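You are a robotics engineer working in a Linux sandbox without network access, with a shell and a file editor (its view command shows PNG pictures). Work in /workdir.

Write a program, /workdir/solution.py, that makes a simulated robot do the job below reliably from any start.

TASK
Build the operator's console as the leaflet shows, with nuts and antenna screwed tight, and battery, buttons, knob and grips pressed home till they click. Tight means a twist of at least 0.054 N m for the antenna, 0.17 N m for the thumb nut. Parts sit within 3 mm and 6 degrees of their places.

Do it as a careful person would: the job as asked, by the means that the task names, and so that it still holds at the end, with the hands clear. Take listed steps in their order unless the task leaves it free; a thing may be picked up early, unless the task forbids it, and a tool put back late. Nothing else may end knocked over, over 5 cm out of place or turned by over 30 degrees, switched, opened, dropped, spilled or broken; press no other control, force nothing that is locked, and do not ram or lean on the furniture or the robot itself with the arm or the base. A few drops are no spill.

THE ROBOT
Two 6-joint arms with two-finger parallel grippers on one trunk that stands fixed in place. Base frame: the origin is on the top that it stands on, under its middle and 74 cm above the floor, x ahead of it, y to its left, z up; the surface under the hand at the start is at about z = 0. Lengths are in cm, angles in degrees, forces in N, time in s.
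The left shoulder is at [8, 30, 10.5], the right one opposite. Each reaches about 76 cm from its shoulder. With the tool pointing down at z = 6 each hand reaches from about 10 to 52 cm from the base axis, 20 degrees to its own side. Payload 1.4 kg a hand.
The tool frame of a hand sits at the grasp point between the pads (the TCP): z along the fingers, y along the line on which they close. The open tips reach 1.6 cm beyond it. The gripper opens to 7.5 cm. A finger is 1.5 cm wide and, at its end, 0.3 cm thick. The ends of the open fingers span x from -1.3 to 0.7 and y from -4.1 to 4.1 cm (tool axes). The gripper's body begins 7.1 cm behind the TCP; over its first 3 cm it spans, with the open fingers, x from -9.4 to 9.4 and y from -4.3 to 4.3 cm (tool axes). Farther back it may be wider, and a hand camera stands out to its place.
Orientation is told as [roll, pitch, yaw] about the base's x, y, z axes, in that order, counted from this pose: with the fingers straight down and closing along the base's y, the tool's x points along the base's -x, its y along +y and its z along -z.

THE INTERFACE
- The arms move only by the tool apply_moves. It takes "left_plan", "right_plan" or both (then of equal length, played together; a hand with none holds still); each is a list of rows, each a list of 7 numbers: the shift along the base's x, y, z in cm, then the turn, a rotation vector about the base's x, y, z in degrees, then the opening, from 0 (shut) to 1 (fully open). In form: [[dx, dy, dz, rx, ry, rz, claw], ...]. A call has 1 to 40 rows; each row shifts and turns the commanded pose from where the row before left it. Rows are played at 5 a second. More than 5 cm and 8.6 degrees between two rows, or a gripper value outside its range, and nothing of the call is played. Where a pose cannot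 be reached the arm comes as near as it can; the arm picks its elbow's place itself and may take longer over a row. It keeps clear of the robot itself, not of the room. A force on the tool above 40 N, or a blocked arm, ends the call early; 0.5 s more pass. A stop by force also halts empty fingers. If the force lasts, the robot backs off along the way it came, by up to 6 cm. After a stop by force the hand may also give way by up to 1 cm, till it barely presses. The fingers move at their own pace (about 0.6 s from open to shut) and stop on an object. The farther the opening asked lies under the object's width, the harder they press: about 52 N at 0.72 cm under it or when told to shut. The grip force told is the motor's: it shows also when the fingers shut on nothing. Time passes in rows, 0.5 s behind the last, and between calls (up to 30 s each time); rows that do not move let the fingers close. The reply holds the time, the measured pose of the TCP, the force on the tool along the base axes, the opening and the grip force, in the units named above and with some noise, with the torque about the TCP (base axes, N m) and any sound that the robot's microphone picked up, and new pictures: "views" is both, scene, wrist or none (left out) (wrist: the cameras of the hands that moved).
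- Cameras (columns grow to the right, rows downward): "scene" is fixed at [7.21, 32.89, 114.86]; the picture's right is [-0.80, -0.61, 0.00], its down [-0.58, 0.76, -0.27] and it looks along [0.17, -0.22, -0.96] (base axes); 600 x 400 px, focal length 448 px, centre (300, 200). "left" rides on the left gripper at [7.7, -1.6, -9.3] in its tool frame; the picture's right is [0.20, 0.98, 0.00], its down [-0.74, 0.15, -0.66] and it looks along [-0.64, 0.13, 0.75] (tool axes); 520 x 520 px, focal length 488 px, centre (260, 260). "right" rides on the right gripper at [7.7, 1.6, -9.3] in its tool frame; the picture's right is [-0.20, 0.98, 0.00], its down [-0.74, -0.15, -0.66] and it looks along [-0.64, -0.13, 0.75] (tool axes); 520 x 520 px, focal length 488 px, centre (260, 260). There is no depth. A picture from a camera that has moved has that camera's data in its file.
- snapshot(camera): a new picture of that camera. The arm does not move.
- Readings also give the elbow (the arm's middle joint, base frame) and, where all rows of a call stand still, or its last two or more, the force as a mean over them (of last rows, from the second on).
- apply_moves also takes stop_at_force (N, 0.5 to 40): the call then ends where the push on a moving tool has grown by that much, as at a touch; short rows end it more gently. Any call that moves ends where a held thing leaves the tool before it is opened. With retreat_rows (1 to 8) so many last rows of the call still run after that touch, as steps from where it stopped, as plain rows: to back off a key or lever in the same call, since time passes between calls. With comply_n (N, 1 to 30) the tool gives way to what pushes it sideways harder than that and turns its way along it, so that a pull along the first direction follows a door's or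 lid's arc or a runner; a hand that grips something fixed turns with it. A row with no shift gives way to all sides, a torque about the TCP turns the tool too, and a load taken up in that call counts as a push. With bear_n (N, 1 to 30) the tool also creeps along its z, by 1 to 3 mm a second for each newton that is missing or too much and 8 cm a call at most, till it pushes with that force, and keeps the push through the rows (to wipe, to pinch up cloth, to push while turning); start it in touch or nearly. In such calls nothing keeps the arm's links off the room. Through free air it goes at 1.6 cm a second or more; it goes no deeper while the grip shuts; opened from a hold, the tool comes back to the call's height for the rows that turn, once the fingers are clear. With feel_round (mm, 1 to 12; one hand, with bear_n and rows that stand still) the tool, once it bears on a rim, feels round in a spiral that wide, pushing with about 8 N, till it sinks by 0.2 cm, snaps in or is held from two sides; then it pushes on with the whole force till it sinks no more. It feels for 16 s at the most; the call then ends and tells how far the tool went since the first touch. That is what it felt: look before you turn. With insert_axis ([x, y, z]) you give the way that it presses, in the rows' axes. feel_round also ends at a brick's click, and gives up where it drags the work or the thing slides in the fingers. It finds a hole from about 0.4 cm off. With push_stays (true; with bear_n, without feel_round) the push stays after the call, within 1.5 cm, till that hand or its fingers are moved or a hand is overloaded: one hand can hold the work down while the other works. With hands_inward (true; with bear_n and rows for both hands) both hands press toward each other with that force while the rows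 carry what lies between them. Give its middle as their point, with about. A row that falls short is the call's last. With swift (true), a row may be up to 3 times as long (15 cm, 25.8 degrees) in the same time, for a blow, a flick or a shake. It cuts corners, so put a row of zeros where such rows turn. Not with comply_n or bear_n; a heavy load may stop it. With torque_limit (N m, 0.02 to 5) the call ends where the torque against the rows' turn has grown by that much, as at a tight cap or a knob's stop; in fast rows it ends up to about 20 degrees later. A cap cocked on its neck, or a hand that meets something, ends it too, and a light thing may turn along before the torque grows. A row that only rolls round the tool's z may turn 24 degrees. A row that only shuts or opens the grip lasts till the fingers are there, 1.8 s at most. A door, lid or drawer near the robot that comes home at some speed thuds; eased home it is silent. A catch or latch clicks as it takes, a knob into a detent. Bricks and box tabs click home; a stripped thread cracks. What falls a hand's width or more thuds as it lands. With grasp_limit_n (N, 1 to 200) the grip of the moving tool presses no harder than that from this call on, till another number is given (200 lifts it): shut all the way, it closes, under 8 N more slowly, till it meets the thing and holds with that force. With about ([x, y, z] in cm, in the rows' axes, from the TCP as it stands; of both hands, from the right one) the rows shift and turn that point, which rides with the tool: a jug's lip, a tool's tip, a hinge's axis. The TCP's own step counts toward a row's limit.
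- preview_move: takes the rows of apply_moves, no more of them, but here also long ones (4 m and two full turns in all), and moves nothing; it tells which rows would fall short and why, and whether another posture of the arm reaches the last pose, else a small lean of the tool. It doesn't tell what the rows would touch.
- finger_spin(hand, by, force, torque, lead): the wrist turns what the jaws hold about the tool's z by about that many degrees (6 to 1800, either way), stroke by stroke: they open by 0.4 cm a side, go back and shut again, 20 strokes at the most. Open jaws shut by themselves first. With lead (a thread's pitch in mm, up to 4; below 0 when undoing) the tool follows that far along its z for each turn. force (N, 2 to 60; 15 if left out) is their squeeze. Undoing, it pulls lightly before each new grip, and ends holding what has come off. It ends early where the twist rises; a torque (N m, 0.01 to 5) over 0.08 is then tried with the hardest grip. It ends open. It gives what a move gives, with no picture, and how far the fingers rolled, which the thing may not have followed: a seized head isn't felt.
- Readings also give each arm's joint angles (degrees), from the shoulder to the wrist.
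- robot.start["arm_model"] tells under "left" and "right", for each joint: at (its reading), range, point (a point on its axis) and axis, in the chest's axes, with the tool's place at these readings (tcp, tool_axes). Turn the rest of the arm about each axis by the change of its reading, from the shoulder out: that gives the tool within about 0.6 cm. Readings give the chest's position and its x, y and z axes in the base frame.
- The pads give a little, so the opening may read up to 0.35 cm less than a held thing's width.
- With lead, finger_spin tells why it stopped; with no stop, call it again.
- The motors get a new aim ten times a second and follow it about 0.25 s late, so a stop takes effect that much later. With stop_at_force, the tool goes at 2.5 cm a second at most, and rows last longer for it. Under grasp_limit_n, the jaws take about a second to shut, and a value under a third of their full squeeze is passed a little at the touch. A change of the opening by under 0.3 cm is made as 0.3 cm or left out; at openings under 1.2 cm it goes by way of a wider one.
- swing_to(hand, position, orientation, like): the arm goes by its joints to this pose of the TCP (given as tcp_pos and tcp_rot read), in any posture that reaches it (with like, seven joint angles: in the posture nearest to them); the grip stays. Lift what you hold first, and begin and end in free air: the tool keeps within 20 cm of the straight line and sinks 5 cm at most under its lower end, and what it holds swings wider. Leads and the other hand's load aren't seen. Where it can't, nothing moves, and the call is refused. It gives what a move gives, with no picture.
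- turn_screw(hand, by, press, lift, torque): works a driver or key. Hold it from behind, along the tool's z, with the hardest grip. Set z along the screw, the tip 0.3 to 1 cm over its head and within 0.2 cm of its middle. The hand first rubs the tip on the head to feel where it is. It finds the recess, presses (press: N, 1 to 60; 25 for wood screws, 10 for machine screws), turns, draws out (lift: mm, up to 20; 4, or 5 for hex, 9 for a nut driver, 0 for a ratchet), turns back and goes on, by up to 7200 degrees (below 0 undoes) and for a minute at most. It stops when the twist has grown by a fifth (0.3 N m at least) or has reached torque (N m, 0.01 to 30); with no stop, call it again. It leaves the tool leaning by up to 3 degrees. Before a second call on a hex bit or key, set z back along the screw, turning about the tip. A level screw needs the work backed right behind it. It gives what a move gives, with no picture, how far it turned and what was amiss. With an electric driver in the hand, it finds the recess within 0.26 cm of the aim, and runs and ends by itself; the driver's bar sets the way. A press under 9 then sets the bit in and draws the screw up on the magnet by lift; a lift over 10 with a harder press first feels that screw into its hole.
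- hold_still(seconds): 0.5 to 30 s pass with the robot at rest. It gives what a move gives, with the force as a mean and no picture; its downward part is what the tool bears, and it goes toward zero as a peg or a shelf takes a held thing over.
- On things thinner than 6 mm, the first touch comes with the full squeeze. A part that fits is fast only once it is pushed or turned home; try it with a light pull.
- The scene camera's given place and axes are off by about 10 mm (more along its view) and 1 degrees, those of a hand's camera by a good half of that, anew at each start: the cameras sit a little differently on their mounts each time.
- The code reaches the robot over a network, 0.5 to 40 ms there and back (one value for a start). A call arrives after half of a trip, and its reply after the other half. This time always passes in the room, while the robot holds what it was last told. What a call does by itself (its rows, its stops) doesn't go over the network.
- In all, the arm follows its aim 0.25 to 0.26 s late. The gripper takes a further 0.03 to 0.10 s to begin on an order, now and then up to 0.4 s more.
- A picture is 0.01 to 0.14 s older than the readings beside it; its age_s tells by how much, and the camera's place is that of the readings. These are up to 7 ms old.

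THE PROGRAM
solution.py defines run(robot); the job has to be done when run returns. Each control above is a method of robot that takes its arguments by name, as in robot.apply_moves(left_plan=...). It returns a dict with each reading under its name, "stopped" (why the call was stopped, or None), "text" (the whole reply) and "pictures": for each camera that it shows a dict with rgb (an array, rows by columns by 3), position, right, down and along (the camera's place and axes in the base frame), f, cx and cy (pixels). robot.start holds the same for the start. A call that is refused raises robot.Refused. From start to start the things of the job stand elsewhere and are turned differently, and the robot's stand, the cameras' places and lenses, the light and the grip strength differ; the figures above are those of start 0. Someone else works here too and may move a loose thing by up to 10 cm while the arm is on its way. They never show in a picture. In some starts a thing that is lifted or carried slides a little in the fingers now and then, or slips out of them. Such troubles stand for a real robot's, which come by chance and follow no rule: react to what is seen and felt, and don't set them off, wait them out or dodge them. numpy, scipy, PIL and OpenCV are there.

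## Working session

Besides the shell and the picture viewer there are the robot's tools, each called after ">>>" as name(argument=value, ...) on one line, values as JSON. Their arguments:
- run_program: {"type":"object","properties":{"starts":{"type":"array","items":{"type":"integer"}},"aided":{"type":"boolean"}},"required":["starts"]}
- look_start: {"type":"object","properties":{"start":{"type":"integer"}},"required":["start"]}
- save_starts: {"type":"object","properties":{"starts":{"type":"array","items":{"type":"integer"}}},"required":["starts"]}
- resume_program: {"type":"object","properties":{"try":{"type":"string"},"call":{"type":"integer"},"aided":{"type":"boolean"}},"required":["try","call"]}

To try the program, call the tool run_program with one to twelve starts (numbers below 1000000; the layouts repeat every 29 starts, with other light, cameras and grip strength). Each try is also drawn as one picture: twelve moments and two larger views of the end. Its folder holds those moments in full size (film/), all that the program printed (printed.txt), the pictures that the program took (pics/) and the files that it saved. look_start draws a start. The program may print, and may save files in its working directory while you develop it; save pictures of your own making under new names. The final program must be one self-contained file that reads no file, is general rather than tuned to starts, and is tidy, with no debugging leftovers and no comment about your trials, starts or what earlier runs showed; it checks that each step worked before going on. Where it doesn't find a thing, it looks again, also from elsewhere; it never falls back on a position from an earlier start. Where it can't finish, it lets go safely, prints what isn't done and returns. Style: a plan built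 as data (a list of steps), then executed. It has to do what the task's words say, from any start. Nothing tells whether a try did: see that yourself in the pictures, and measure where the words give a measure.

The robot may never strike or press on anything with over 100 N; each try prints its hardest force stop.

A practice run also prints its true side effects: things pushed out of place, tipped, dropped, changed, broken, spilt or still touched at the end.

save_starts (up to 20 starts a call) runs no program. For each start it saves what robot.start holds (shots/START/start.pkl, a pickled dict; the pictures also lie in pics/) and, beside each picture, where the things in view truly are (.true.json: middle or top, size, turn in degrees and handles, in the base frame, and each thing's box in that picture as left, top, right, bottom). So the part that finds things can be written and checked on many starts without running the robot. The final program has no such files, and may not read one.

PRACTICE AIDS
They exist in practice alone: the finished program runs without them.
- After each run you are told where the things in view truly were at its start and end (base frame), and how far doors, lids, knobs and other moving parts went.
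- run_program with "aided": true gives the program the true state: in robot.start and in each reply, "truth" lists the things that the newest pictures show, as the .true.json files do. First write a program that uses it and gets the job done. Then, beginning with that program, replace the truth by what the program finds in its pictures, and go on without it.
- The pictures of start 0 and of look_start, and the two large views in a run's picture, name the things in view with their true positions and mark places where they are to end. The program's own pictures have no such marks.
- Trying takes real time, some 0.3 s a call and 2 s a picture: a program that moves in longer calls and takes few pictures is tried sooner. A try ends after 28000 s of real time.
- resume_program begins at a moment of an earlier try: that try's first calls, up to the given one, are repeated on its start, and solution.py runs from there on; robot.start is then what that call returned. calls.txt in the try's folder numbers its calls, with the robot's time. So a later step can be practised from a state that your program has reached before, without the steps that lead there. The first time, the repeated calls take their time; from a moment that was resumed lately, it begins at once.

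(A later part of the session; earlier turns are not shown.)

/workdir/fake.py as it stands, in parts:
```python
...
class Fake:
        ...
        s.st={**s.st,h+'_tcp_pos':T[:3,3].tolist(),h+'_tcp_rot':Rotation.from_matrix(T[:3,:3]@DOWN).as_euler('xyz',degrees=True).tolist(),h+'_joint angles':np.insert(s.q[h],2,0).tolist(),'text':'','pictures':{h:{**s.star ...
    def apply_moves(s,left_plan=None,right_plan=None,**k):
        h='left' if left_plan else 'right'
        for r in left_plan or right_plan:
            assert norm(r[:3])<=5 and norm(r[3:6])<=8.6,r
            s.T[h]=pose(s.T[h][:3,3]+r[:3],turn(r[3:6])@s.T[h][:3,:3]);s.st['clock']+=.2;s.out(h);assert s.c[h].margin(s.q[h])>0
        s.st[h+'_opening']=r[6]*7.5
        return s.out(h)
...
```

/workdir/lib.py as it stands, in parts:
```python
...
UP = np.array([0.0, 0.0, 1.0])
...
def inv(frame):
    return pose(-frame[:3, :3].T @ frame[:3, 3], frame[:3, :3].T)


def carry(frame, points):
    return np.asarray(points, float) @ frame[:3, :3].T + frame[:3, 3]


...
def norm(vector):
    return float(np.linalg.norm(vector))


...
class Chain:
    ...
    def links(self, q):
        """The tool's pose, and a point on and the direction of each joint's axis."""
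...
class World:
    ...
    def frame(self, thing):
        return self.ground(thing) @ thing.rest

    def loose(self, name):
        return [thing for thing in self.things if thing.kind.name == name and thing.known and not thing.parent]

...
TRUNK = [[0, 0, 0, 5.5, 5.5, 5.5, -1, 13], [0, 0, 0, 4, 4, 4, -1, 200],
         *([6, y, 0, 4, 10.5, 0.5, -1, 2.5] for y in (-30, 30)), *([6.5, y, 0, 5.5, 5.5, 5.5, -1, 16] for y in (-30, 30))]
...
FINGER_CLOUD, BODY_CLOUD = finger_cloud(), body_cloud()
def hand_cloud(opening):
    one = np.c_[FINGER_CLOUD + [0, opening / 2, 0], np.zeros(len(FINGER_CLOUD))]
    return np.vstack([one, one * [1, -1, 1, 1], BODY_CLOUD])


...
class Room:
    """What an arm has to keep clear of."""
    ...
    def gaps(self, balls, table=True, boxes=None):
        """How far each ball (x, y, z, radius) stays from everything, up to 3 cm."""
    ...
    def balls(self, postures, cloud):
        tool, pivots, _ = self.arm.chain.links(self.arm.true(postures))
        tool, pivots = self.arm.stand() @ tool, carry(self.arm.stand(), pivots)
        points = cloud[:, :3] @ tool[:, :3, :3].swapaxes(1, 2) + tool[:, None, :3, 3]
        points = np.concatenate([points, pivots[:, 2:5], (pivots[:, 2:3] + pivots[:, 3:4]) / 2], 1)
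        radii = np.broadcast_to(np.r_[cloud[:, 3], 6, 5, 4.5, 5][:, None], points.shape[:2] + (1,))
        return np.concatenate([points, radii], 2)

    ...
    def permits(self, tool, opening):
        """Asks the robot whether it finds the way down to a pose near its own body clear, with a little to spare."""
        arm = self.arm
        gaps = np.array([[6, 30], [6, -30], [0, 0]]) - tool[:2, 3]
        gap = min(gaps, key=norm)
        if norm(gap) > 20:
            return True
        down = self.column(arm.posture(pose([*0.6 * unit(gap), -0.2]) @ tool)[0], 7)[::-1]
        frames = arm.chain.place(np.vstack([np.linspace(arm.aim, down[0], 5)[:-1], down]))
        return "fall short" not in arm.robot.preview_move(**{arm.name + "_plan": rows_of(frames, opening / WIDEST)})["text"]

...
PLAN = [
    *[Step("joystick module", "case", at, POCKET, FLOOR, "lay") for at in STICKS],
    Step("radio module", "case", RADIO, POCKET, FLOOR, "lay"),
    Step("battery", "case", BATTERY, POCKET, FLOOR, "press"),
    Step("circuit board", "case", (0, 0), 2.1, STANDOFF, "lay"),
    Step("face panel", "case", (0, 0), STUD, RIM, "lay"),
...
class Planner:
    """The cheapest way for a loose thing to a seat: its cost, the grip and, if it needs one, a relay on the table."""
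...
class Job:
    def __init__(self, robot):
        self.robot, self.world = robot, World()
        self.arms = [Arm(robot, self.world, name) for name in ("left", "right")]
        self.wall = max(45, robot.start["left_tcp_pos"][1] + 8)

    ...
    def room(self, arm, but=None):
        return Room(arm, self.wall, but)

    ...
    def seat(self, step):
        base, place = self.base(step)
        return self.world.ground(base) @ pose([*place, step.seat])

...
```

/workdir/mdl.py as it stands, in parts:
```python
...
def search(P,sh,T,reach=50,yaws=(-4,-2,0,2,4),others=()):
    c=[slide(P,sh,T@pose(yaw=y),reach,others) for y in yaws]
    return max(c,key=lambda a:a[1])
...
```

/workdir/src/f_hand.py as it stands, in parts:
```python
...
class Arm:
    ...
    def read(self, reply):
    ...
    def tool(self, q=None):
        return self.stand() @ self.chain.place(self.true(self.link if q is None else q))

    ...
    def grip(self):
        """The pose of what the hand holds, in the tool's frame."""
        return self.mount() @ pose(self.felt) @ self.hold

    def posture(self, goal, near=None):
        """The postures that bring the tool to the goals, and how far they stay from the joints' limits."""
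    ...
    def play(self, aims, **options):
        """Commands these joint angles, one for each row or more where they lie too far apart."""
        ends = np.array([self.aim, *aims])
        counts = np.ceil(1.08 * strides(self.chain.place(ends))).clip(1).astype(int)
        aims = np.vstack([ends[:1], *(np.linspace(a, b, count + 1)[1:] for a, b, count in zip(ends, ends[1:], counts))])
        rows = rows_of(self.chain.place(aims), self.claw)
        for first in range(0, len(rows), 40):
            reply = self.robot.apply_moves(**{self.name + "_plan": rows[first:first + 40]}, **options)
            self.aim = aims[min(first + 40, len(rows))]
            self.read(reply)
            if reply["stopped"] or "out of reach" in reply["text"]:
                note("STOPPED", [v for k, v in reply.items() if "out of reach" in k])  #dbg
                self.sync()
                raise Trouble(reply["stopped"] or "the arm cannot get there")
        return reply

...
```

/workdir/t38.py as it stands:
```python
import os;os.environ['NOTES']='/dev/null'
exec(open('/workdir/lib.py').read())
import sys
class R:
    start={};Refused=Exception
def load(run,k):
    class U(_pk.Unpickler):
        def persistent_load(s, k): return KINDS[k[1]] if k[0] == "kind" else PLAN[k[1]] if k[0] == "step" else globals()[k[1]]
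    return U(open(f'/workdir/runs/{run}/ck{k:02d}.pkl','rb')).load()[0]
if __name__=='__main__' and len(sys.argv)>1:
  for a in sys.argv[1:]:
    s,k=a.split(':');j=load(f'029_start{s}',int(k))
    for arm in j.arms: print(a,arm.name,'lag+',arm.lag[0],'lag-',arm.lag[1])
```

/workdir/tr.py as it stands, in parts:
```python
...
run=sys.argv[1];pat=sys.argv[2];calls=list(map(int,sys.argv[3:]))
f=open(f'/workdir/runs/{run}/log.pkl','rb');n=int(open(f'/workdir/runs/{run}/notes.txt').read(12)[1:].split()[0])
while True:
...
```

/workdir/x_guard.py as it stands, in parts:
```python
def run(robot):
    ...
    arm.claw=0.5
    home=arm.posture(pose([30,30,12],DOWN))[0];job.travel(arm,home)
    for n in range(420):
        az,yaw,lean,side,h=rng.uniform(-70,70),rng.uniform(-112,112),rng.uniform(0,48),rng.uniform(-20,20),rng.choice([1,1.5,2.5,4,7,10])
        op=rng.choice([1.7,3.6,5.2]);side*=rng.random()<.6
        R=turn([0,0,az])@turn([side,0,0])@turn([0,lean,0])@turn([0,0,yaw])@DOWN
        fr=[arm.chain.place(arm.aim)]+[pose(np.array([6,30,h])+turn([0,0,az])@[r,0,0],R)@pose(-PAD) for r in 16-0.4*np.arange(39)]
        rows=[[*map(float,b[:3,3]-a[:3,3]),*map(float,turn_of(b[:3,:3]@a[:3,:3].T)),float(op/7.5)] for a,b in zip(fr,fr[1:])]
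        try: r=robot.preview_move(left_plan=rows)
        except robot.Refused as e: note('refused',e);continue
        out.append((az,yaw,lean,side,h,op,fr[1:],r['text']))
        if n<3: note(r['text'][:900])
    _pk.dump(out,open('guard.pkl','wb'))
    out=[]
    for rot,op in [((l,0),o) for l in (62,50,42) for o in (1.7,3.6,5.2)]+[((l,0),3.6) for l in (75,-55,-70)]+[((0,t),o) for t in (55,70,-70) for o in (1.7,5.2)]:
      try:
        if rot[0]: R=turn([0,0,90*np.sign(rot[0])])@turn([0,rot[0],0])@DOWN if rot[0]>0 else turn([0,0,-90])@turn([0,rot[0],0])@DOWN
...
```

```bash
cd /workdir; cat > t40.py <<'E'
import sys,pickle,numpy as np
from scipy.spatial.transform import Rotation as Ro
DOWN=np.diag([-1.,1,-1])
def load(run):
    f=open(f'/workdir/runs/{run}/log.pkl','rb');L=[]
    while True:
        try: c,k,r=pickle.load(f);r.pop('pictures');L.append((c,k,r))
        except EOFError: return L
def drift(L,name,fn):
    P=lambda r:(np.array(r[name+'_tcp_pos']),Ro.from_euler('xyz',r[name+'_tcp_rot'],degrees=True))
    p,R=P(L[0][2]);out=[]
    for c,k,r in L[1:]:
        if c=='swing_to' and k['hand']==name: p,R=np.array(k['position']),Ro.from_euler('xyz',k['orientation'],degrees=True)
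        if c=='apply_moves' and name+'_plan' in k:
            rows=fn(np.array(k[name+'_plan']))
            p=p+rows[:,:3].sum(0)
            for t in Ro.from_rotvec(np.radians(rows[:,3:6])): R=t*R
            q,S=P(r);out.append(np.r_[q-p,np.degrees((S*R.inv()).as_rotvec())])
    out=np.array(out);n=len(out)//40*40
    return out[:n].reshape(-1,40,6).mean(1)
np.set_printoptions(precision=2,suppress=True,linewidth=200)
for run,name in (('029_start2','right'),('029_start8','left'),('029_start12','left')):
    L=load(run)[:1240]
    for lab,fn in (('none',lambda r:r),('r2',lambda r:r.round(2)),('r1',lambda r:r.round(1)),('2/1',lambda r:np.c_[r[:,:3].round(2),r[:,3:].round(1)]),('r3',lambda r:r.round(3))):
        print(run,lab,np.sqrt((drift(L,name,fn)**2).mean(0)))
E
python t40.py; sed -n 300,303p runs/029_start2/calls.txt | cut -c1-600
```

```text
029_start2 none [0.34 0.48 0.29 0.54 0.42 2.2 ]
029_start2 r2 [0.14 0.25 0.27 0.49 0.42 0.83]
029_start2 r1 [ 3.46  1.22  6.51  1.82  3.41 21.34]
029_start2 2/1 [ 0.14  0.25  0.27  1.82  3.41 21.34]
029_start2 r3 [0.34 0.5  0.29 0.54 0.42 2.16]
029_start8 none [0.13 0.17 0.26 0.46 0.26 0.85]
029_start8 r2 [0.09 0.24 0.24 0.5  0.28 0.73]
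029_start8 r1 [4.36 1.71 1.74 1.53 0.76 3.98]
029_start8 2/1 [0.09 0.24 0.24 1.53 0.76 3.98]
029_start8 r3 [0.14 0.17 0.27 0.46 0.26 0.85]
029_start12 none [0.15 0.1  0.24 0.13 0.52 0.76]
029_start12 r2 [0.14 0.09 0.18 0.15 0.47 0.59]
029_start12 r1 [2.18 1.21 2.56 1.01 1.57 8.26]
029_start12 2/1 [0.14 0.09 0.18 1.01 1.57 8.26]
029_start12 r3 [0.15 0.1  0.23 0.13 0.52 0.76]
300 467.8 s apply_moves
301 469.5 s apply_moves
302 471.4 s apply_moves
303 472.9 s apply_moves
```

```bash
cd /workdir; cat >> t40.py <<'E'
E
sed -i '/^for run,name in/,$d' t40.py; cat >> t40.py <<'E'
def sig(r,n): 
    m=10.0**(n-1-np.floor(np.log10(np.abs(r)+1e-12)));return (r*m).round()/m
for run,name in (('029_start2','right'),('029_start8','left'),('029_start5','left'),('029_start4','right')):
    L=load(run)[:1240]
    for lab,fn in (('none',lambda r:r),('r2',lambda r:r.round(2)),('tr2',lambda r:np.trunc(r*100)/100),('sig3',lambda r:sig(r,3)),('dead',lambda r:r*(np.abs(r)>0.01))):
        d=drift(L,name,fn);print(run,lab,np.sqrt((d**2).mean(0)))
        if lab=='r2': print(d[::3].T)
E
python t40.py
```

```text
029_start2 none [0.34 0.48 0.29 0.54 0.42 2.2 ]
029_start2 r2 [0.14 0.25 0.27 0.49 0.42 0.83]
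[[ 0.12 -0.14 -0.04 -0.    0.18  0.12  0.03  0.08 -0.13]
 [ 0.11 -0.05  0.2   0.46  0.25  0.22  0.12  0.21  0.04]
 [ 0.19  0.06 -0.33 -0.09  0.27  0.26 -0.41  0.12 -0.59]
 [ 0.34 -0.32 -0.31  0.54  0.26  0.3  -0.46  0.06 -1.04]
 [-0.2   0.13  0.07  0.25 -0.47 -0.12  0.57  0.19  0.9 ]
 [-0.12  0.73  1.4   1.16  0.57 -0.43 -0.36 -0.09 -0.26]]
029_start2 tr2 [1.25 0.42 3.9  1.49 2.18 3.68]
029_start2 sig3 [0.3  0.47 0.3  0.53 0.43 0.85]
029_start2 dead [0.76 0.22 3.2  0.54 0.4  2.27]
029_start8 none [0.13 0.17 0.26 0.46 0.26 0.85]
029_start8 r2 [0.09 0.24 0.24 0.5  0.28 0.73]
[[ 0.06  0.08  0.08  0.05]
 [ 0.   -0.02  0.28  0.24]
 [ 0.05  0.05 -0.15  0.08]
 [-0.18  0.11  0.52  0.45]
 [-0.14 -0.14  0.11 -0.18]
 [-0.06  0.53  0.92 -0.06]]
029_start8 tr2 [0.44 0.21 0.84 0.41 0.24 1.24]
029_start8 sig3 [0.09 0.2  0.26 0.47 0.25 0.75]
029_start8 dead [0.12 0.17 0.38 0.46 0.26 0.89]
029_start5 none [0.14 0.12 0.31 0.35 0.48 0.83]
029_start5 r2 [0.14 0.13 0.23 0.28 0.49 0.85]
[[ 0.06 -0.07 -0.23 -0.1  -0.05  0.05]
 [-0.04 -0.19  0.2   0.08  0.07 -0.03]
 [ 0.04 -0.15 -0.19 -0.31 -0.19  0.15]
 [-0.04 -0.33  0.44  0.21  0.16  0.15]
 [-0.07  0.45  0.76  0.68  0.37 -0.12]
 [-0.11 -0.18  1.01  1.57  1.11  0.15]]
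029_start5 tr2 [1.13 0.44 0.9  0.24 0.55 0.66]
029_start5 sig3 [0.2  0.13 0.29 0.32 0.48 0.84]
029_start5 dead [0.49 0.18 0.34 0.37 0.48 0.76]
029_start4 none [0.11 0.08 0.25 0.3  0.36 1.12]
029_start4 r2 [0.11 0.13 0.3  0.3  0.35 1.  ]
[[-0.02 -0.08  0.01  0.08]
 [ 0.01 -0.04  0.1   0.18]
 [-0.18 -0.21  0.05  0.56]
 [-0.09 -0.44  0.01  0.27]
 [ 0.24  0.32 -0.02 -0.4 ]
 [ 0.04  1.24  0.56  0.02]]
029_start4 tr2 [0.4  0.18 1.32 0.39 0.55 1.09]
029_start4 sig3 [0.1  0.11 0.25 0.3  0.36 0.97]
029_start4 dead [0.39 0.2  0.72 0.32 0.38 1.13]
```

```bash
cd /workdir; cat > pv.py <<'E'
# pv.py RUN from to : previews and stops
import sys,pickle,re
run=sys.argv[1];a,b=map(int,sys.argv[2:4]);mx=int(sys.argv[4]) if len(sys.argv)>4 else 6
f=open(f'/workdir/runs/{run}/log.pkl','rb');n=int(open(f'/workdir/runs/{run}/notes.txt').read(12)[1:].split()[0]);last=None
while n<=b and mx:
    try: name,k,r=pickle.load(f)
    except EOFError: break
    if 'left_tcp_pos' in r: last=r
    if n>=a and (name=='preview_move' or 'out of reach' in r.get('text','')):
        rows=k.get('left_plan') or k.get('right_plan');mx-=1
        t=r['text'] if name=='preview_move' else [l for l in r['text'].split('\n') if 'out of reach' in l]
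        print(n,name[:5],list(k)[0][:1],len(rows),'L',last['left_tcp_pos'],'R',last['right_tcp_pos'],str(t)[:330].replace('\n',' | '))
    n+=1
E
for s in 3 9 11 2; do echo == $s; grep -E "TROUBLE|CHECKPOINT" runs/029_start$s/notes.txt | grep -B1 -A1 -E "suits|get there" | cut -c1-70 | head -14; done
```

```text
== 3
[54 97s] CHECKPOINT 1 call 54
[132 162s] TROUBLE no grip suits the joystick module
[222 219s] TROUBLE no grip suits the joystick module
[310 277s] TROUBLE no grip suits the joystick module
[410 345s] TROUBLE no grip suits the joystick module
[499 401s] TROUBLE no grip suits the joystick module
[590 461s] TROUBLE no grip suits the joystick module
== 9
[908 1406s] CHECKPOINT 10 call 908
[929 1406s] TROUBLE no grip suits the yellow button
[950 1406s] TROUBLE no grip suits the yellow button
[971 1406s] TROUBLE no grip suits the yellow button
[992 1406s] TROUBLE no grip suits the yellow button
[1013 1406s] TROUBLE no grip suits the yellow button
[1034 1406s] TROUBLE no grip suits the yellow button
[1034 1406s] CHECKPOINT 11 call 1034
--
[1240 1726s] CHECKPOINT 16 call 1240
[1247 1736s] TROUBLE the arm cannot get there
[1278 1777s] CHECKPOINT 17 call 1278
== 11
[217 346s] CHECKPOINT 6 call 217
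[296 409s] TROUBLE no grip suits the thumb nut
[389 466s] TROUBLE no grip suits the thumb nut
[461 550s] TROUBLE the arm cannot get there
[643 859s] CHECKPOINT 7 call 643
[702 993s] TROUBLE the arm cannot get there
[717 996s] TROUBLE the arm cannot get there
[732 999s] TROUBLE the arm cannot get there
[747 1002s] TROUBLE the arm cannot get there
[762 1005s] TROUBLE the arm cannot get there
[777 1009s] TROUBLE the arm cannot get there
[777 1009s] CHECKPOINT 8 call 777
--
[960 1279s] CHECKPOINT 11 call 960
== 2
[1451 2396s] CHECKPOINT 16 call 1451
[1465 2437s] TROUBLE no grip suits the dust boot
[1465 2437s] TROUBLE no grip suits the dust boot
[1465 2437s] TROUBLE no grip suits the dust boot
[1465 2437s] TROUBLE no grip suits the dust boot
[1465 2437s] TROUBLE no grip suits the dust boot
[1465 2437s] TROUBLE no grip suits the dust boot
[1465 2437s] CHECKPOINT 17 call 1465
```

```bash
cd /workdir; echo 3; python pv.py 029_start3 54 132 4; python pv.py 029_start3 105 132 3; echo 9; python pv.py 029_start9 908 929 4; python pv.py 029_start9 1240 1247;  echo 11; python pv.py 029_start11 217 296 3;python pv.py 029_start11 280 296 3; python pv.py 029_start11 455 461; python pv.py 029_start11 695 702 9; grep -E "PLAN|GRIP|STOPPED" runs/029_start11/notes.txt | sed -n 13,40p | sed 's/  */ /g; s/\[ /[/g' | cut -c1-130
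```

```text
3
68 previ r 11 L [19.86, 1.13, 9.41] R [19.14, -30.05, 20.02] right hand would fall short: row 2, 3, 4, 5, 6, 7, 8, 9, 10, 11 (row 2: the arm would meet the other arm; short by 0.9 cm and 4.0 degrees; no clear posture reaches the last pose from here; it does with the tool turned by [9.0, -29.0, -1.0] degrees about the base axes)
69 previ r 11 L [19.86, 1.13, 9.41] R [19.14, -30.05, 20.02] right hand would fall short: row 3, 4, 5, 6, 7, 8, 9, 10, 11 (row 3: the arm would meet the other arm; short by 8.0 cm and 8.0 degrees; no clear posture reaches the last pose from here)
70 previ r 11 L [19.86, 1.13, 9.41] R [19.14, -30.05, 20.02] right hand would fall short: row 3, 4, 5, 6, 7, 8, 9, 10, 11 (row 3: the arm would meet the other arm; short by 3.3 cm and 5.0 degrees; no clear posture reaches the last pose from here)
71 previ r 11 L [19.86, 1.13, 9.41] R [19.14, -30.05, 20.02] right hand would fall short: row 2, 3, 4, 5, 6, 7, 8, 9, 10, 11 (row 2: the arm would meet the other arm; short by 1.2 cm and 5.0 degrees; no clear posture reaches the last pose from here; it does with the tool turned by [9.0, -29.0, 2.0] degrees about the base axes)
105 previ r 11 L [18.27, -0.86, 10.22] R [19.09, -30.05, 19.92] right hand would fall short: row 3, 4, 5, 6, 7, 8, 9, 10, 11 (row 3: the arm would meet the other arm; short by 9.0 cm and 39.0 degrees; no clear posture reaches the last pose from here; it does with the tool turned by [-15.0, -1.0, 0.0] degrees about the base axes)
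106 previ r 11 L [18.27, -0.86, 10.22] R [19.09, -30.05, 19.92] right hand would fall short: row 2, 3, 4, 5, 6, 7, 8, 9, 10, 11 (row 2: the arm would meet the other arm; short by 0.8 cm and 2.0 degrees; no clear posture reaches the last pose from here; it does with the tool turned by [1.0, -15.0, 1.0] degrees about the base axes)
107 previ r 11 L [18.27, -0.86, 10.22] R [19.09, -30.05, 19.92] right hand would fall short: row 2, 3, 4, 5, 6, 7, 8, 9, 10, 11 (row 2: the arm would meet the other arm; short by 0.6 cm and 2.0 degrees; no clear posture reaches the last pose from here; it does with the tool turned by [-10.0, -11.0, -2.0] degrees about the base axes)
9
909 previ l 11 L [18.7, 30.58, 19.89] R [26.67, 7.74, 13.22] left hand would fall short: row 2, 3, 4, 5, 6, 7, 8, 9, 10, 11 (row 2: the arm would meet the other arm; short by 3.2 cm and 11.0 degrees; no clear posture reaches the last pose from here; it does with the tool turned by [13.0, -6.0, -5.0] degrees about the base axes)
910 previ l 11 L [18.7, 30.58, 19.89] R [26.67, 7.74, 13.22] left hand would fall short: row 2, 3, 4, 5, 6, 7, 8, 9, 10, 11 (row 2: the arm would meet the other arm; short by 2.0 cm and 7.0 degrees; no clear posture reaches the last pose from here; it does with the tool turned by [8.0, -11.0, -7.0] degrees about the base axes)
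911 previ l 11 L [18.7, 30.58, 19.89] R [26.67, 7.74, 13.22] left hand would fall short: row 2, 3, 4, 5, 6, 7, 8, 9, 10, 11 (row 2: the arm would meet the other arm; short by 3.2 cm and 11.0 degrees; no clear posture reaches the last pose from here; it does with the tool turned by [14.0, 5.0, 0.0] degrees about the base axes)
912 previ l 11 L [18.7, 30.58, 19.89] R [26.67, 7.74, 13.22] left hand would fall short: row 2, 3, 4, 5, 6, 7, 8, 9, 10, 11 (row 2: the arm would meet the other arm; short by 1.9 cm and 6.0 degrees; no clear posture reaches the last pose from here; it does with the tool turned by [27.0, -2.0, -13.0] degrees about the base axes)
1241 previ r 11 L [27.83, 11.16, 12.63] R [18.2, -29.92, 19.71] every row is in reach
1246 apply r 5 L [19.11, 30.26, 20.01] R [18.69, -27.85, 2.5] ["right hand out of reach, approached as far as the arm can: row 1 (row 1: the arm would meet the robot's body; short by 0.5 cm and 1.0 degrees)"]
11
231 previ l 11 L [19.07, 30.35, 20.37] R [13.15, 1.78, 9.09] left hand would fall short: row 4, 5, 6, 7, 8, 9, 10, 11 (row 4: the arm would meet the other arm; short by 10.5 cm and 24.0 degrees; no clear posture reaches the last pose from here)
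232 previ l 11 L [19.07, 30.35, 20.37] R [13.15, 1.78, 9.09] left hand would fall short: row 3, 4, 5, 6, 7, 8, 9, 10, 11 (row 3: the arm would meet the other arm; short by 1.6 cm and 3.0 degrees; no clear posture reaches the last pose from here; it does with the tool turned by [-15.0, 26.0, 0.0] degrees about the base axes)
233 previ l 11 L [19.07, 30.35, 20.37] R [13.15, 1.78, 9.09] left hand would fall short: row 4, 5, 6, 7, 8, 9, 10, 11 (row 4: the arm would meet the other arm; short by 9.4 cm and 19.0 degrees; no clear posture reaches the last pose from here)
460 apply r 3 L [18.88, 30.45, 20.12] R [26.17, 15.48, 7.77] ['right hand out of reach, approached as far as the arm can: row 3 (row 3: the arm would meet the other arm; short by 0.4 cm and 3.0 degrees)']
695 previ l 11 L [16.96, 12.92, 21.73] R [19.33, -30.05, 20.13] left hand would fall short: row 4, 5, 6, 7, 8, 9, 10, 11 (row 4: the arm would meet the robot's body; short by 2.8 cm and 50.0 degrees; no clear posture reaches the last pose from here; it does with the tool turned by [3.0, -15.0, 0.0] degrees about the base axes)
696 previ l 11 L [16.96, 12.92, 21.73] R [19.33, -30.05, 20.13] left hand would fall short: row 3, 4, 5, 6, 7, 8, 9, 10, 11 (row 3: the arm would meet the robot's body; short by 0.7 cm and 10.0 degrees; no clear posture reaches the last pose from here; it does with the tool turned by [10.0, 9.0, 6.0] degrees about the base axes)
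697 previ l 11 L [16.96, 12.92, 21.73] R [19.33, -30.05, 20.13] left hand would fall short: row 4, 5, 6, 7, 8, 9, 10, 11 (row 4: the arm would meet the robot's body; short by 2.9 cm and 52.0 degrees; another posture of the arm reaches the last pose)
698 previ l 11 L [16.96, 12.92, 21.73] R [19.33, -30.05, 20.13] left hand would fall short: row 4, 5, 6, 7, 8, 9, 10, 11 (row 4: the arm would meet the robot's body; short by 2.9 cm and 54.0 degrees; no clear posture reaches the last pose from here; it does with the tool turned by [11.0, -10.0, 3.0] degrees about the base axes)
699 previ l 11 L [16.96, 12.92, 21.73] R [19.33, -30.05, 20.13] left hand would fall short: row 3, 4, 5, 6, 7, 8, 9, 10, 11 (row 3: the arm would meet the robot's body; short by 0.8 cm and 12.0 degrees; another posture of the arm reaches the last pose)
700 previ l 11 L [16.96, 12.92, 21.73] R [19.33, -30.05, 20.13] every row is in reach
701 apply l 35 L [-1.18, 14.94, 14.28] R [19.3, -30.01, 20.06] ["left hand out of reach, approached as far as the arm can: row 33 (row 33: the arm would meet the robot's body; short by 1.0 cm and 1.0 degrees)"]
[184 302s] PLAN face panel 3.15 left [47.95 40.65] lean [-0. -0.] None
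[194 317s] GRIP face panel left opening 5.56 pad in part [-0.02 0.02 1.45] off [-0.02 0.02 -0.15 0.28 -0.29 0.43]
[217 346s] PLAN thumb nut 10.92 right [26.89 -23.56] lean [-0. -0.] [13. 0.]
[224 357s] GRIP thumb nut right opening 2.02 pad in part [0.14 -0. 0.97] off [-0.12 -0.07 0.08 0.08 -0.16 28.74]
[246 367s] PLAN thumb nut 10.99 right [12.94 0.19] lean [-0. -0.] [13. 0.]
[255 377s] GRIP thumb nut right opening 2.05 pad in part [-0.03 -0. 1.1 ] off [0.03 -0. -0.05 0.1 0.19 -0.96]
[277 385s] PLAN thumb nut 10.99 right [12.95 -0.14] lean [-0. -0.] [13. 0.]
[290 401s] GRIP thumb nut right opening 2.05 pad in part [0.02 -0.01 1.16] off [-0.02 -0. -0.11 0.57 0.17 -0.01]
[313 411s] PLAN thumb nut 11.00 right [12.9 -0.11] lean [-0. -0.] [13. 0.]
[321 420s] GRIP thumb nut right opening 2.08 pad in part [-0.06 -0. 1.05] off [0.05 -0.01 -0. 0.57 0.63 -15.44]
[343 428s] PLAN thumb nut 11.00 right [12.92 -0.11] lean [-0. -0.] [13. 0.]
[353 441s] GRIP thumb nut right opening 1.94 pad in part [0.15 -0. 1.05] off [-0.14 0.05 0. 0.55 -0.19 -15.22]
[375 449s] PLAN thumb nut 10.99 right [12.94 0.11] lean [-0. -0.] [13. 0.]
[383 458s] GRIP thumb nut right opening 1.94 pad in part [0.1 0. 0.92] off [-0.1 0.01 0.13 0.23 0.09 -0.41]
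[396 467s] PLAN thumb nut 11.64 right [12.85 -0.1 ] lean [-0. -0.] None
[405 478s] GRIP thumb nut right opening 2.05 pad in part [-0.03 -0. 1.04] off [0.02 -0. 0.01 0.33 0.38 -14.98]
[460 549s] STOPPED ['row 3 (row 3: the arm would meet the other arm; short by 0.4 cm and 3.0 degrees)']
[463 552s] STOPPED ['row 1 (row 1: the arm would meet the other arm; short by 0.3 cm and 1.0 degrees)']
[464 552s] PLAN thumb nut 4.73 left [26.53 13.56] lean [-0. -0.] None
[474 569s] GRIP thumb nut left opening 2.08 pad in part [-0.01 0.01 1.05] off [0.01 -0.01 -0. 0.15 0.38 -120.9 ]
[700 983s] PLAN thumb nut 21.69 left [2.34 17.45] lean [-0. 9.] [13. 0.]
[701 992s] STOPPED ["row 33 (row 33: the arm would meet the robot's body; short by 1.0 cm and 1.0 degrees)"]
[715 993s] PLAN thumb nut 26.69 left [2.34 17.45] lean [-0. 9.] [13. 0.]
[716 995s] STOPPED ["row 1 (row 1: the arm would meet the robot's body; short by 0.4 cm and 0.0 degrees)"]
[730 996s] PLAN thumb nut 31.69 left [2.34 17.45] lean [-0. 9.] [13. 0.]
[731 998s] STOPPED ["row 1 (row 1: the arm would meet the robot's body; short by 0.4 cm and 0.0 degrees)"]
[745 999s] PLAN thumb nut 36.69 left [2.34 17.45] lean [-0. 9.] [13. 0.]
[746 1002s] STOPPED ["row 1 (row 1: the arm would meet the robot's body; short by 0.5 cm and 0.0 degrees)"]
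```

```bash
cd /workdir; cat x_guard.py; cat replay.py | head -40; ls runs | tr '\n' ' ' | cut -c1-900; ls tmp | tr '\n' ' '
```

```text
def run(robot):
    import traceback,re
    job=restore(robot,'/workdir/runs/020_start0/ck10.pkl');arm=job.arms[0];out=[];rng=np.random.default_rng(0)
    arm.claw=0.5
    home=arm.posture(pose([30,30,12],DOWN))[0];job.travel(arm,home)
    for n in range(420):
        az,yaw,lean,side,h=rng.uniform(-70,70),rng.uniform(-112,112),rng.uniform(0,48),rng.uniform(-20,20),rng.choice([1,1.5,2.5,4,7,10])
        op=rng.choice([1.7,3.6,5.2]);side*=rng.random()<.6
        R=turn([0,0,az])@turn([side,0,0])@turn([0,lean,0])@turn([0,0,yaw])@DOWN
        fr=[arm.chain.place(arm.aim)]+[pose(np.array([6,30,h])+turn([0,0,az])@[r,0,0],R)@pose(-PAD) for r in 16-0.4*np.arange(39)]
        rows=[[*map(float,b[:3,3]-a[:3,3]),*map(float,turn_of(b[:3,:3]@a[:3,:3].T)),float(op/7.5)] for a,b in zip(fr,fr[1:])]
        try: r=robot.preview_move(left_plan=rows)
        except robot.Refused as e: note('refused',e);continue
        out.append((az,yaw,lean,side,h,op,fr[1:],r['text']))
        if n<3: note(r['text'][:900])
    _pk.dump(out,open('guard.pkl','wb'))
    out=[]
    for rot,op in [((l,0),o) for l in (62,50,42) for o in (1.7,3.6,5.2)]+[((l,0),3.6) for l in (75,-55,-70)]+[((0,t),o) for t in (55,70,-70) for o in (1.7,5.2)]:
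      try:
        if rot[0]: R=turn([0,0,90*np.sign(rot[0])])@turn([0,rot[0],0])@DOWN if rot[0]>0 else turn([0,0,-90])@turn([0,rot[0],0])@DOWN
        else: R=turn([-abs(rot[1]),0,0])@turn([0,0,0])@DOWN
        if rot[1]<0: continue
        arm.claw=op/7.5
        q,m=arm.posture(pose([41,31,9],R)@pose(-PAD))
        if m<2: note('skip',rot,m);continue
        job.travel(arm,q,5)
        hs=[]
        for z in np.arange(8.5,-1,-.5):
            arm.play([arm.lowered(q,PAD,z)+arm.lead(q,np.eye(6)[1])]);hs.append(arm.height(PAD))
            if hs[-1]-z>1.3: break
        T=arm.tool();out.append((rot,op,T,hs));note('TOUCH',rot,op,arm.opening,'tcp z',T[2,3],'up in tool',T[2,:3],np.array(hs[-6:]),arm.reply['left_force'])
        arm.move([q],.4)
      except Exception as e: note('ERR',rot,repr(e))
    _pk.dump(out,open('touch.pkl','wb'))
# replay.py RUN [upto]: feeds a log's pictures through the world model (cwd scratch)
import sys,pickle,json,glob
exec(open('/workdir/lib.py').read())
def entries(run):
    f=open(f'/workdir/runs/{run}/log.pkl','rb')
    while True:
        try: name,k,r=pickle.load(f)
        except EOFError: return
        for p in r['pictures'].values(): p['rgb']=cv2.imdecode(p['png'],1)[:,:,::-1]
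        yield name,k,r
def truths(s):
    out=[]
    for f in glob.glob(f'/workdir/shots/{s%29}/pics/*.true.json'):
        d=json.load(open(f));d=d if isinstance(d,list) else d.get('things',d)
        out+=[(t['name'],np.array(t.get('centre') or t.get('middle')),t.get('yaw',0)) for t in d]
    return out
class R: pass
def replay(run):
    _os.makedirs(run,exist_ok=True);_os.chdir(run)
    global _LOG;_LOG=None
    it=entries(run);r=R();r.start=next(it)[2];job=Job(r);_STATE['calls']=0
    for a in job.arms: job.look(a,r.start)
    for n,(name,k,rep) in enumerate(it,1):
        _STATE['calls']=n
        for a in job.arms:
            if a.name+'_tcp_pos' in rep: a.read(rep)
        for a in job.arms:
            if a.name in rep['pictures']: job.look(a,rep)
    _os.chdir('..');return job
if __name__=='__main__' and sys.argv[0].endswith('replay.py'):
  for run in sys.argv[1:]:
    t0=_tm.process_time();job=replay(run);w=job.world;tr=truths(int(run.split('start')[1]));bad=[]
    for t in w.things:
        c=[norm(p[:2]-w.state[t.slots[:2]]) for n,p,y in tr if n==t.kind.name]
        if t.known and len(c) and min(c)>1.5 and (t.kind.count==1 or len({tuple(p.round()) for n,p,y in tr if n==t.kind.name})==2): bad.append((t.kind.name,round(min(c),1)))
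    print(run,'missing',[t.kind.name for t in w.things if not t.known],'off',bad,'cpu',round(_tm.process_time()-t0),[a.mounted for a in job.arms])
002_start1 004_start1 005_start1 006_start1 006_start2 006_start3 007_start10 007_start14 007_start2 007_start7 008_start2 009_start0 009_start1 009_start12 009_start20 009_start28 009_start3 009_start5 009_start8 010_start1 011_start0 012_start0 012_start1 013_start0 013_start1 013_start3 014_start0 015_start0 015_start1 016_start0 017_start0 018_start0 019_start0 020_start0 021_start0 022_start0 023_start0 024_start0 025_start0 026_start0 027_start0 028_start0 029_start1 029_start10 029_start11 029_start12 029_start2 029_start3 029_start4 029_start5 029_start6 029_start7 029_start8 029_start9 
a.png a.txt b.png b.txt bg.pkl c.png cams.pkl case.pkl cases.pkl fing.pkl guardB.pkl m0.png m1.png m2.png m3.png m4.png obs.pkl pars.pkl s.png sights.pkl sk.pkl small.pkl spread.png 
```

```bash
cd /workdir; ls runs/*/guard.pkl; cat > t41.py <<'E'
import sys;sys.argv=sys.argv[:1]
exec(open('/workdir/t38.py').read())
import re,glob
job=load('020_start0',10);arm=job.arms[0];job.world.state[:48]=0
for t in job.world.things: t.known=False
G=_pk.load(open(glob.glob('runs/*/guard.pkl')[0],'rb'));room=job.room(arm);rows=[]
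for az,yaw,lean,side,h,op,fr,text in G:
    m=re.search(r'\(row (\d+): ([^;]*);',text)
    if not m: continue
    k=int(m.group(1))-1;why=m.group(2)
    q,mg=arm.posture(np.array(fr[max(k-1,0):k+1]))
    b=room.balls(q,hand_cloud(op));n=len(hand_cloud(op))
    gh=room.gaps(b[:,:n],False,TRUNK[2:]).min(1)
    rows.append((why[-25:],k,16-.4*k,az,yaw,lean,side,h,op,mg[-1],gh[-1]))
from collections import Counter
print(Counter(r[0] for r in rows),len(G))
for why in set(r[0] for r in rows):
    a=np.array([r[1:] for r in rows if r[0]==why and r[1]>0],float)
    if len(a): print(why,len(a),'margin',np.percentile(a[:,-2],[5,25,50,75,95]),'gap',np.percentile(a[:,-1],[5,25,50,75,95]),'r',np.percentile(a[:,1],[0,5,25,50,75,95]))
a=np.array([r[1:] for r in rows if r[1]>0 and r[7]<2.6],float);a=a[a[:,1].argsort()][:25]
print('k r az yaw lean side h op margin gap');print(a.round(1))
E
python t41.py
```

```text
runs/021_start0/guard.pkl
Counter({"uld meet the robot's body": 346, 'nd (1 is at the shoulder)': 74}) 420
nd (1 is at the shoulder) 13 margin [-1.23 -1.1  -0.95 -0.91 -0.72] gap [-0.37  1.02  2.56  3.    3.  ] r [ 8.8  8.8  9.2 10.8 12.4 15.6]
uld meet the robot's body 346 margin [ 1.61  7.8  14.34 20.22 28.24] gap [-3.14 -1.55 -0.53  0.27  1.47] r [ 3.6  5.6  7.2  8.4 10.4 12.8]
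k r az yaw lean side h op margin gap
[[  31.     3.6  -22.8   37.3   43.2   -9.9    1.     5.2   19.2   -3.1]
 [  30.     4.     7.2   26.5   38.9    0.     1.     1.7   19.9   -3.6]
 [  28.     4.8   30.4   -3.5   48.    11.     1.5    5.2   16.1   -1.4]
 [  28.     4.8    6.4   25.2   29.3   -0.     2.5    3.6   17.    -3.3]
 [  28.     4.8  -11.1  -75.4   43.5  -14.3    1.     3.6   11.9   -3. ]
 [  28.     4.8  -28.6   29.9   34.6   -0.     2.5    5.2   16.    -2.7]
 [  27.     5.2  -32.4  -29.3   40.7  -19.9    1.5    5.2   14.9   -2. ]
 [  27.     5.2   37.4  -38.8   41.1  -20.     1.5    3.6   13.9   -2.4]
 [  27.     5.2  -11.9   52.5   34.1    0.     1.5    1.7   17.4   -2.2]
 [  27.     5.2   16.2  -26.1   47.9    0.     2.5    5.2   13.    -1.8]
 [  26.     5.6   -8.5  110.9   41.2    0.     1.5    1.7    8.7   -1.5]
 [  26.     5.6    8.    60.9   34.2   -0.     1.5    3.6   16.6   -2.5]
 [  26.     5.6    4.   -61.3   37.3  -13.2    1.5    3.6   13.6   -2.5]
 [  26.     5.6  -37.9   43.7   33.4   -0.     2.5    5.2   15.3   -2.4]
 [  26.     5.6   -5.7   62.8   33.9   -0.     1.5    3.6   16.5   -2.5]
 [  26.     5.6  -22.4 -109.    44.7   -0.     1.     5.2    9.6   -2.6]
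 [  26.     5.6  -35.7   55.5   24.6  -18.1    2.5    1.7   17.2   -3.2]
 [  26.     5.6   31.5  -96.7   43.3   13.3    1.5    3.6   12.    -2.1]
 [  26.     5.6   15.3  -47.1   47.2  -10.3    2.5    3.6   10.4   -2.1]
 [  26.     5.6  -15.3  -32.1   45.1    0.     1.5    5.2   15.7   -1.6]
 [  26.     5.6    0.7  102.2   42.7    0.     1.5    1.7    9.6   -1.5]
 [  25.     6.   -20.5 -109.3   44.6  -10.4    1.5    1.7    5.2   -1.1]
 [  25.     6.   -14.8  110.2   44.3   -0.     2.5    3.6    5.2   -1.7]
 [  25.     6.     3.3  -92.1   47.1    0.     2.5    1.7    6.8   -1.1]
 [  25.     6.    10.2   61.4   40.9   14.4    2.5    5.2    9.6   -2.5]]
```

```bash
cd /workdir; cat > t42.py <<'E'
import sys;sys.argv=sys.argv[:1]
exec(open('/workdir/t38.py').read())
import re,glob
from scipy.optimize import least_squares
job=load('020_start0',10);arm=job.arms[0];job.world.state[:48]=0
for t in job.world.things: t.known=False
G=_pk.load(open(glob.glob('runs/*/guard.pkl')[0],'rb'));room=job.room(arm);D=[]
for az,yaw,lean,side,h,op,fr,text in G:
    m=re.search(r'\(row (\d+): ([^;]*);',text);k=int(m.group(1))-1
    if 'body' not in m.group(2) or k==0: continue
    T=fr[k].copy();T[:3,3]=(fr[k][:3,3]+fr[k-1][:3,3])/2;c=hand_cloud(op)
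    D.append((np.c_[carry(T,c[:,:3]),c[:,3]],T,az,yaw,lean,side,h,op))
B=np.array([d[0] for d in D]);print(B.shape,arm.chain.pivots[:2])
def boxes(p): return [[p[0],30,0,p[1],p[1],p[1],-1,p[2]],[p[3],30,0,p[4],p[4],p[4],-1,p[5]],[6,30,0,p[6],p[7],0.5,-1,p[8]]]
def gaps(p,B=B):
    g=room.gaps(B,False,boxes(p));return g
best=None
rng=np.random.default_rng(0)
for t in range(8):
    p0=np.array([6,4,6,6.5,4,14,4,10,2])+rng.normal(0,1,9)*[.5,1,2,1,1,2,.5,1,.5]
    r=least_squares(lambda p:gaps(p).min(1).astype(float),p0,diff_step=1e-2,loss='soft_l1',f_scale=.5)
    if best is None or r.cost<best.cost: best=r
print(best.x,np.percentile(best.fun,[1,5,25,50,75,95,99]))
g=gaps(best.x);w=g.argmin(1);nf=2*len(FINGER_CLOUD)
for lab,sel in (('finger',w<nf),('under',(w>=nf)&(w<nf+98)),('sides',(w>=nf+98)&(w<nf+110)),('cam',w==nf+110)):
    if sel.any(): print(lab,sel.sum(),np.percentile(best.fun[sel],[5,25,50,75,95]))
o=np.argsort(best.fun)
for i in [*o[:8],*o[-10:]]: print(round(best.fun[i],1),np.round(D[i][2:],1),hand_cloud(D[i][-1])[w[i]],B[i,w[i],:3]-[6,30,0])
E
python t42.py
```

```text
(346, 695, 4) [[ 5.99 30.01  6.4 ]
 [ 7.99 29.98 10.49]]
[     10.45      -0.75 3000585.32      13.46       0.18      11.42       3.49      10.07       9.61] [-1.58 -1.1  -0.47 -0.06  0.45  1.3   2.12]
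finger 218 [-1.13 -0.4  -0.03  0.46  1.4 ]
under 99 [-0.78 -0.49 -0.02  0.47  1.3 ]
sides 28 [-1.04 -0.77 -0.33 -0.1   0.3 ]
cam 1 [0.56 0.56 0.56 0.56 0.56]
-2.7 [-69.3 -20.4  20.9   1.3   7.    5.2] [ 0.63 -2.6   1.6   0.  ] [ 0.39 -7.32  6.92]
-2.2 [-24.1  18.7   5.   19.9   1.    3.6] [ 7.36 -2.47 -7.9   0.8 ] [-1.28 -7.77  8.24]
-1.8 [ 51.9 -33.6  44.8  17.2   1.5   5.2] [0.69 2.87 1.61 0.  ] [1.65 6.95 1.23]
-1.7 [-68.4 -20.   10.8   0.    7.    5.2] [ 0.69 -2.87  1.61  0.  ] [ 0.69 -8.42  6.71]
-1.5 [-32.4 -29.3  40.7 -19.9   1.5   5.2] [ 0.69 -2.87  1.61  0.  ] [ 2.   -3.33  3.03]
-1.5 [53.4  2.4 16.5 19.8  7.   1.7] [0.69 1.12 1.61 0.  ] [2.01 4.63 7.02]
-1.5 [60.7 31.8 42.6 -0.   1.   5.2] [0.69 2.87 1.61 0.  ] [2.03 7.85 1.97]
-1.4 [-58.2  23.8  32.2  -7.2   1.    5.2] [ 0.69 -2.87  1.61  0.  ] [ 1.84 -8.64  0.58]
1.7 [ 23.9 -60.1  34.   -1.2   7.    1.7] [-1.34 -1.    0.26  0.  ] [8.02 1.76 7.76]
1.7 [-45.4   4.8  10.6   0.    2.5   1.7] [ 4.68 -3.7  -7.9   0.8 ] [ 4.08 -9.95 12.05]
1.8 [-38.1  36.5   5.1   5.1   4.    3.6] [-0.1   4.06 -5.73  0.  ] [ 6.75 -1.87 11.18]
1.8 [-29.9  68.2   9.   -0.   10.    3.6] [-2.02  2.   -0.48  0.  ] [ 8.36 -1.79 11.63]
1.9 [ 42.1 -57.4   2.9   4.1  10.    1.7] [ 0.69 -1.12  1.61  0.  ] [5.36 4.88 9.46]
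1.9 [-68.6 -30.2   3.8   0.    4.    1.7] [ 0.72 -2.21 -2.62  0.  ] [  3.05 -12.02   7.72]
2.3 [-22.9 -78.3  21.6  11.9   7.    1.7] [ 0.63 -0.85  1.6   0.  ] [ 6.71 -2.32  6.89]
2.4 [-30.   60.    0.8  -0.    7.    1.7] [-0.57  2.56 -4.12  0.  ] [ 7.77 -2.44 12.15]
2.4 [ 49.1 -15.6  16.3   0.    4.    1.7] [0.69 1.12 1.61 0.  ] [5.9  8.75 3.52]
2.5 [-68.3  -3.8   8.8   0.    4.    5.2] [ 0.63 -2.6   1.6   0.  ] [  2.26 -12.57   3.53]
```

```bash
cd /workdir; cat > t43.py <<'E'
src=open('/workdir/t42.py').read().split("def boxes")[0];exec(src)
Q=arm.posture(np.array([d[1] for d in D]))[0];_,PV,AX=arm.chain.links(Q)
def seg(P,a,b):
    d=(b-a)[:,None];t=(((P-a[:,None])*d).sum(-1)/(d*d).sum(-1)).clip(0,1);return np.linalg.norm(P-a[:,None]-t[...,None]*d,axis=-1)
nf=2*len(FINGER_CLOUD)
def parts(p):
    P=B[...,:3];R=B[...,3]+np.where(np.arange(B.shape[1])<nf,0,p[9])
    g0=room.gaps(np.concatenate([P,R[...,None]],-1),False,[[6,30,0,p[0],p[0],p[0],-1,p[1]]])
    g1=room.gaps(np.concatenate([P,R[...,None]],-1),False,[[6,30,0,p[2],p[3],0.5,-1,p[4]]])
    c=PV[:,1]+p[8]*np.cross(AX[:,1],UP)
    g2=seg(P,c-p[5]*AX[:,1],c+p[5]*AX[:,1])-p[6]-R
    g3=seg(P,PV[:,1],PV[:,2])-p[7]-R
    return np.array([g0,g1,g2,g3])
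best=None;rng=np.random.default_rng(0)
for t in range(6):
    p0=np.array([4,7,3.5,9,2,2,4,3,0.1,0.1])+rng.normal(0,1,10)*.5
    r=least_squares(lambda p:parts(p).min((0,2)).astype(float),p0,diff_step=None,x_scale=1,loss='soft_l1',f_scale=.3,jac=lambda p:np.array([(parts(p+.05*e).min((0,2))-parts(p-.05*e).min((0,2)))/.1 for e in np.eye(10)]).T,max_nfev=25)
    if best is None or r.cost<best.cost: best=r
print(best.x,np.percentile(best.fun,[1,5,25,50,75,95,99]))
g=parts(best.x);which=g.min(2).argmin(0);w=g.min(0).argmin(1)
for k in range(4):
  for lab,sel in (('finger',w<nf),('body',(w>=nf))):
    sel=sel&(which==k)
    if sel.any(): print(k,lab,sel.sum(),np.percentile(best.fun[sel],[5,25,50,75,95]))
o=np.argsort(best.fun)
for i in [*o[:6],*o[-8:]]: print(round(best.fun[i],1),which[i],np.round(D[i][2:],1),hand_cloud(D[i][-1])[w[i]],B[i,w[i],:3]-[6,30,0])
E
time python t43.py
```

```text
(346, 695, 4) [[ 5.99 30.01  6.4 ]
 [ 7.99 29.98 10.49]]
[   -0.9  -2957.45     3.29    10.74     6.52     5.41     0.21 -1509.65     6.92    -0.7 ] [-1.42 -0.64 -0.15 -0.04  0.15  1.02  1.62]
1 finger 102 [-1.28 -0.35 -0.04  0.42  0.99]
2 finger 136 [-0.16 -0.11 -0.05  0.07  0.68]
2 body 108 [-0.31 -0.17 -0.03  0.16  1.05]
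-1.6 1 [-63.4 -19.1  32.8  16.1   1.    5.2] [ 0.69 -2.87  1.61  0.  ] [ 1.6  -8.73  0.65]
-1.6 1 [ 51.9 -33.6  44.8  17.2   1.5   5.2] [0.69 2.87 1.61 0.  ] [1.65 6.95 1.23]
-1.4 1 [-58.2  23.8  32.2  -7.2   1.    5.2] [ 0.69 -2.87  1.61  0.  ] [ 1.84 -8.64  0.58]
-1.4 1 [61.7 11.3 44.2 -0.   2.5  5.2] [0.69 2.87 1.61 0.  ] [1.85 9.09 2.93]
-1.4 1 [69.5 49.8 16.3 16.8  1.   5.2] [0.27 2.81 1.58 0.  ] [1.88 9.35 1.55]
-1.3 1 [-32.4 -29.3  40.7 -19.9   1.5   5.2] [ 0.69 -2.87  1.61  0.  ] [ 2.   -3.33  3.03]
1.4 1 [-68.6 -30.2   3.8   0.    4.    1.7] [ 0.72 -1.83 -1.69  0.  ] [  3.4  -12.03   6.79]
1.4 2 [-45.4   4.8  10.6   0.    2.5   1.7] [ 4.68  3.7  -7.9   0.8 ] [ 8.91 -4.34 12.16]
1.5 2 [ -8.2 -21.   28.3   7.7   4.    5.2] [ 0.69 -5.02 -5.09  0.  ] [ 8.88 -6.61  9.87]
1.6 2 [ 4.5 -7.3 35.8 -1.8  2.5  3.6] [ 4.68  3.7  -7.9   0.8 ] [ 9.62  5.35 12.02]
1.7 2 [  8.2 -25.2  29.9   3.7   2.5   3.6] [ 4.68  1.23 -7.9   0.8 ] [ 9.77  3.92 12.24]
1.8 1 [-68.3  -3.8   8.8   0.    4.    5.2] [ 0.63 -2.6   1.6   0.  ] [  2.26 -12.57   3.53]
2.3 2 [ 49.1 -15.6  16.3   0.    4.    1.7] [ 0.69 -3.27 -5.09  0.  ] [ 9.59  6.55 10.28]
2.6 2 [-24.1  -4.9   1.3  -0.    7.    5.2] [ 0.72 -3.96 -2.62  0.  ] [ 9.03 -8.29 10.64]
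real	2m43.436s
user	2m35.762s
sys	0m7.831s
```

```bash
cd /workdir; cat > t44.py <<'E'
import sys;sys.argv=sys.argv[:1]
exec(open('/workdir/t38.py').read())
Room.permits=lambda s,t,o:True
for run,k in (('11',11),('11',16),('2',16),('11',7),('9',10)):
    job=load('029_start'+run,k);st=PLAN[k];w=job.world
    for t in w.loose(st.part):
        fr=w.frame(t);print(run,k,st.part,fr[:2,3],'near',[(o.kind.name,w.frame(o)[:2,3].round(1)) for o in w.things if o.known and o is not t and not o.parent and norm(w.frame(o)[:2,3]-fr[:2,3])<11])
        for rad in (5.5,4.5,3.5):
            for b in TRUNK[4:]: b[3:6]=[rad]*3
            t.failures=[];t0=_tm.process_time()
            P=Planner([job.room(a,t) for a in job.arms],t,job.seat(st),st)
            print('   ',rad,round(P.cost,1),P.grip.arm.name,np.degrees(np.arcsin(-P.grip.tool[2,:2])).round(),P.relay is not None,'picks',np.isfinite(P.picks).sum((1,2,3)),round(P.picks.min(),1),'drops',round(P.drops.min(),1),round(_tm.process_time()-t0,1))
E
python t44.py; python pv.py 029_start2 1451 1465
```

```text
11 11 blue button [ 13.54 -32.76] near [('dust boot', array([ 11.2, -23.6]))]
    5.5 inf left [-0. -0.] False picks [0 0] inf drops 2.6 0.8
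    4.5 17.6 right [-35.  -0.] True picks [0 1] 6.0 drops 2.6 1.7
    3.5 13.0 right [-35.  -0.] True picks [0 4] 1.4 drops 2.6 1.2
11 16 dust boot [ 11.14 -23.58] near [('blue button', array([ 13.5, -32.8]))]
    5.5 inf left [-0. -0.] False picks [0 0] inf drops 6.6 1.0
    4.5 inf left [-0. -0.] False picks [0 0] inf drops 6.6 1.0
    3.5 inf left [-0. -0.] False picks [0 0] inf drops 6.6 1.0
9 10 yellow button [ 7.63 17.47] near [('ball grip', array([14.7, 15.7]))]
    5.5 13.0 left [-25.  -0.] True picks [4 0] 2.9 drops 2.7 1.1
    4.5 10.6 left [-16.  -0.] False picks [6 0] 2.3 drops 2.7 0.4
    3.5 9.4 left [-8. -0.] False picks [8 0] 2.3 drops 2.7 0.4
```

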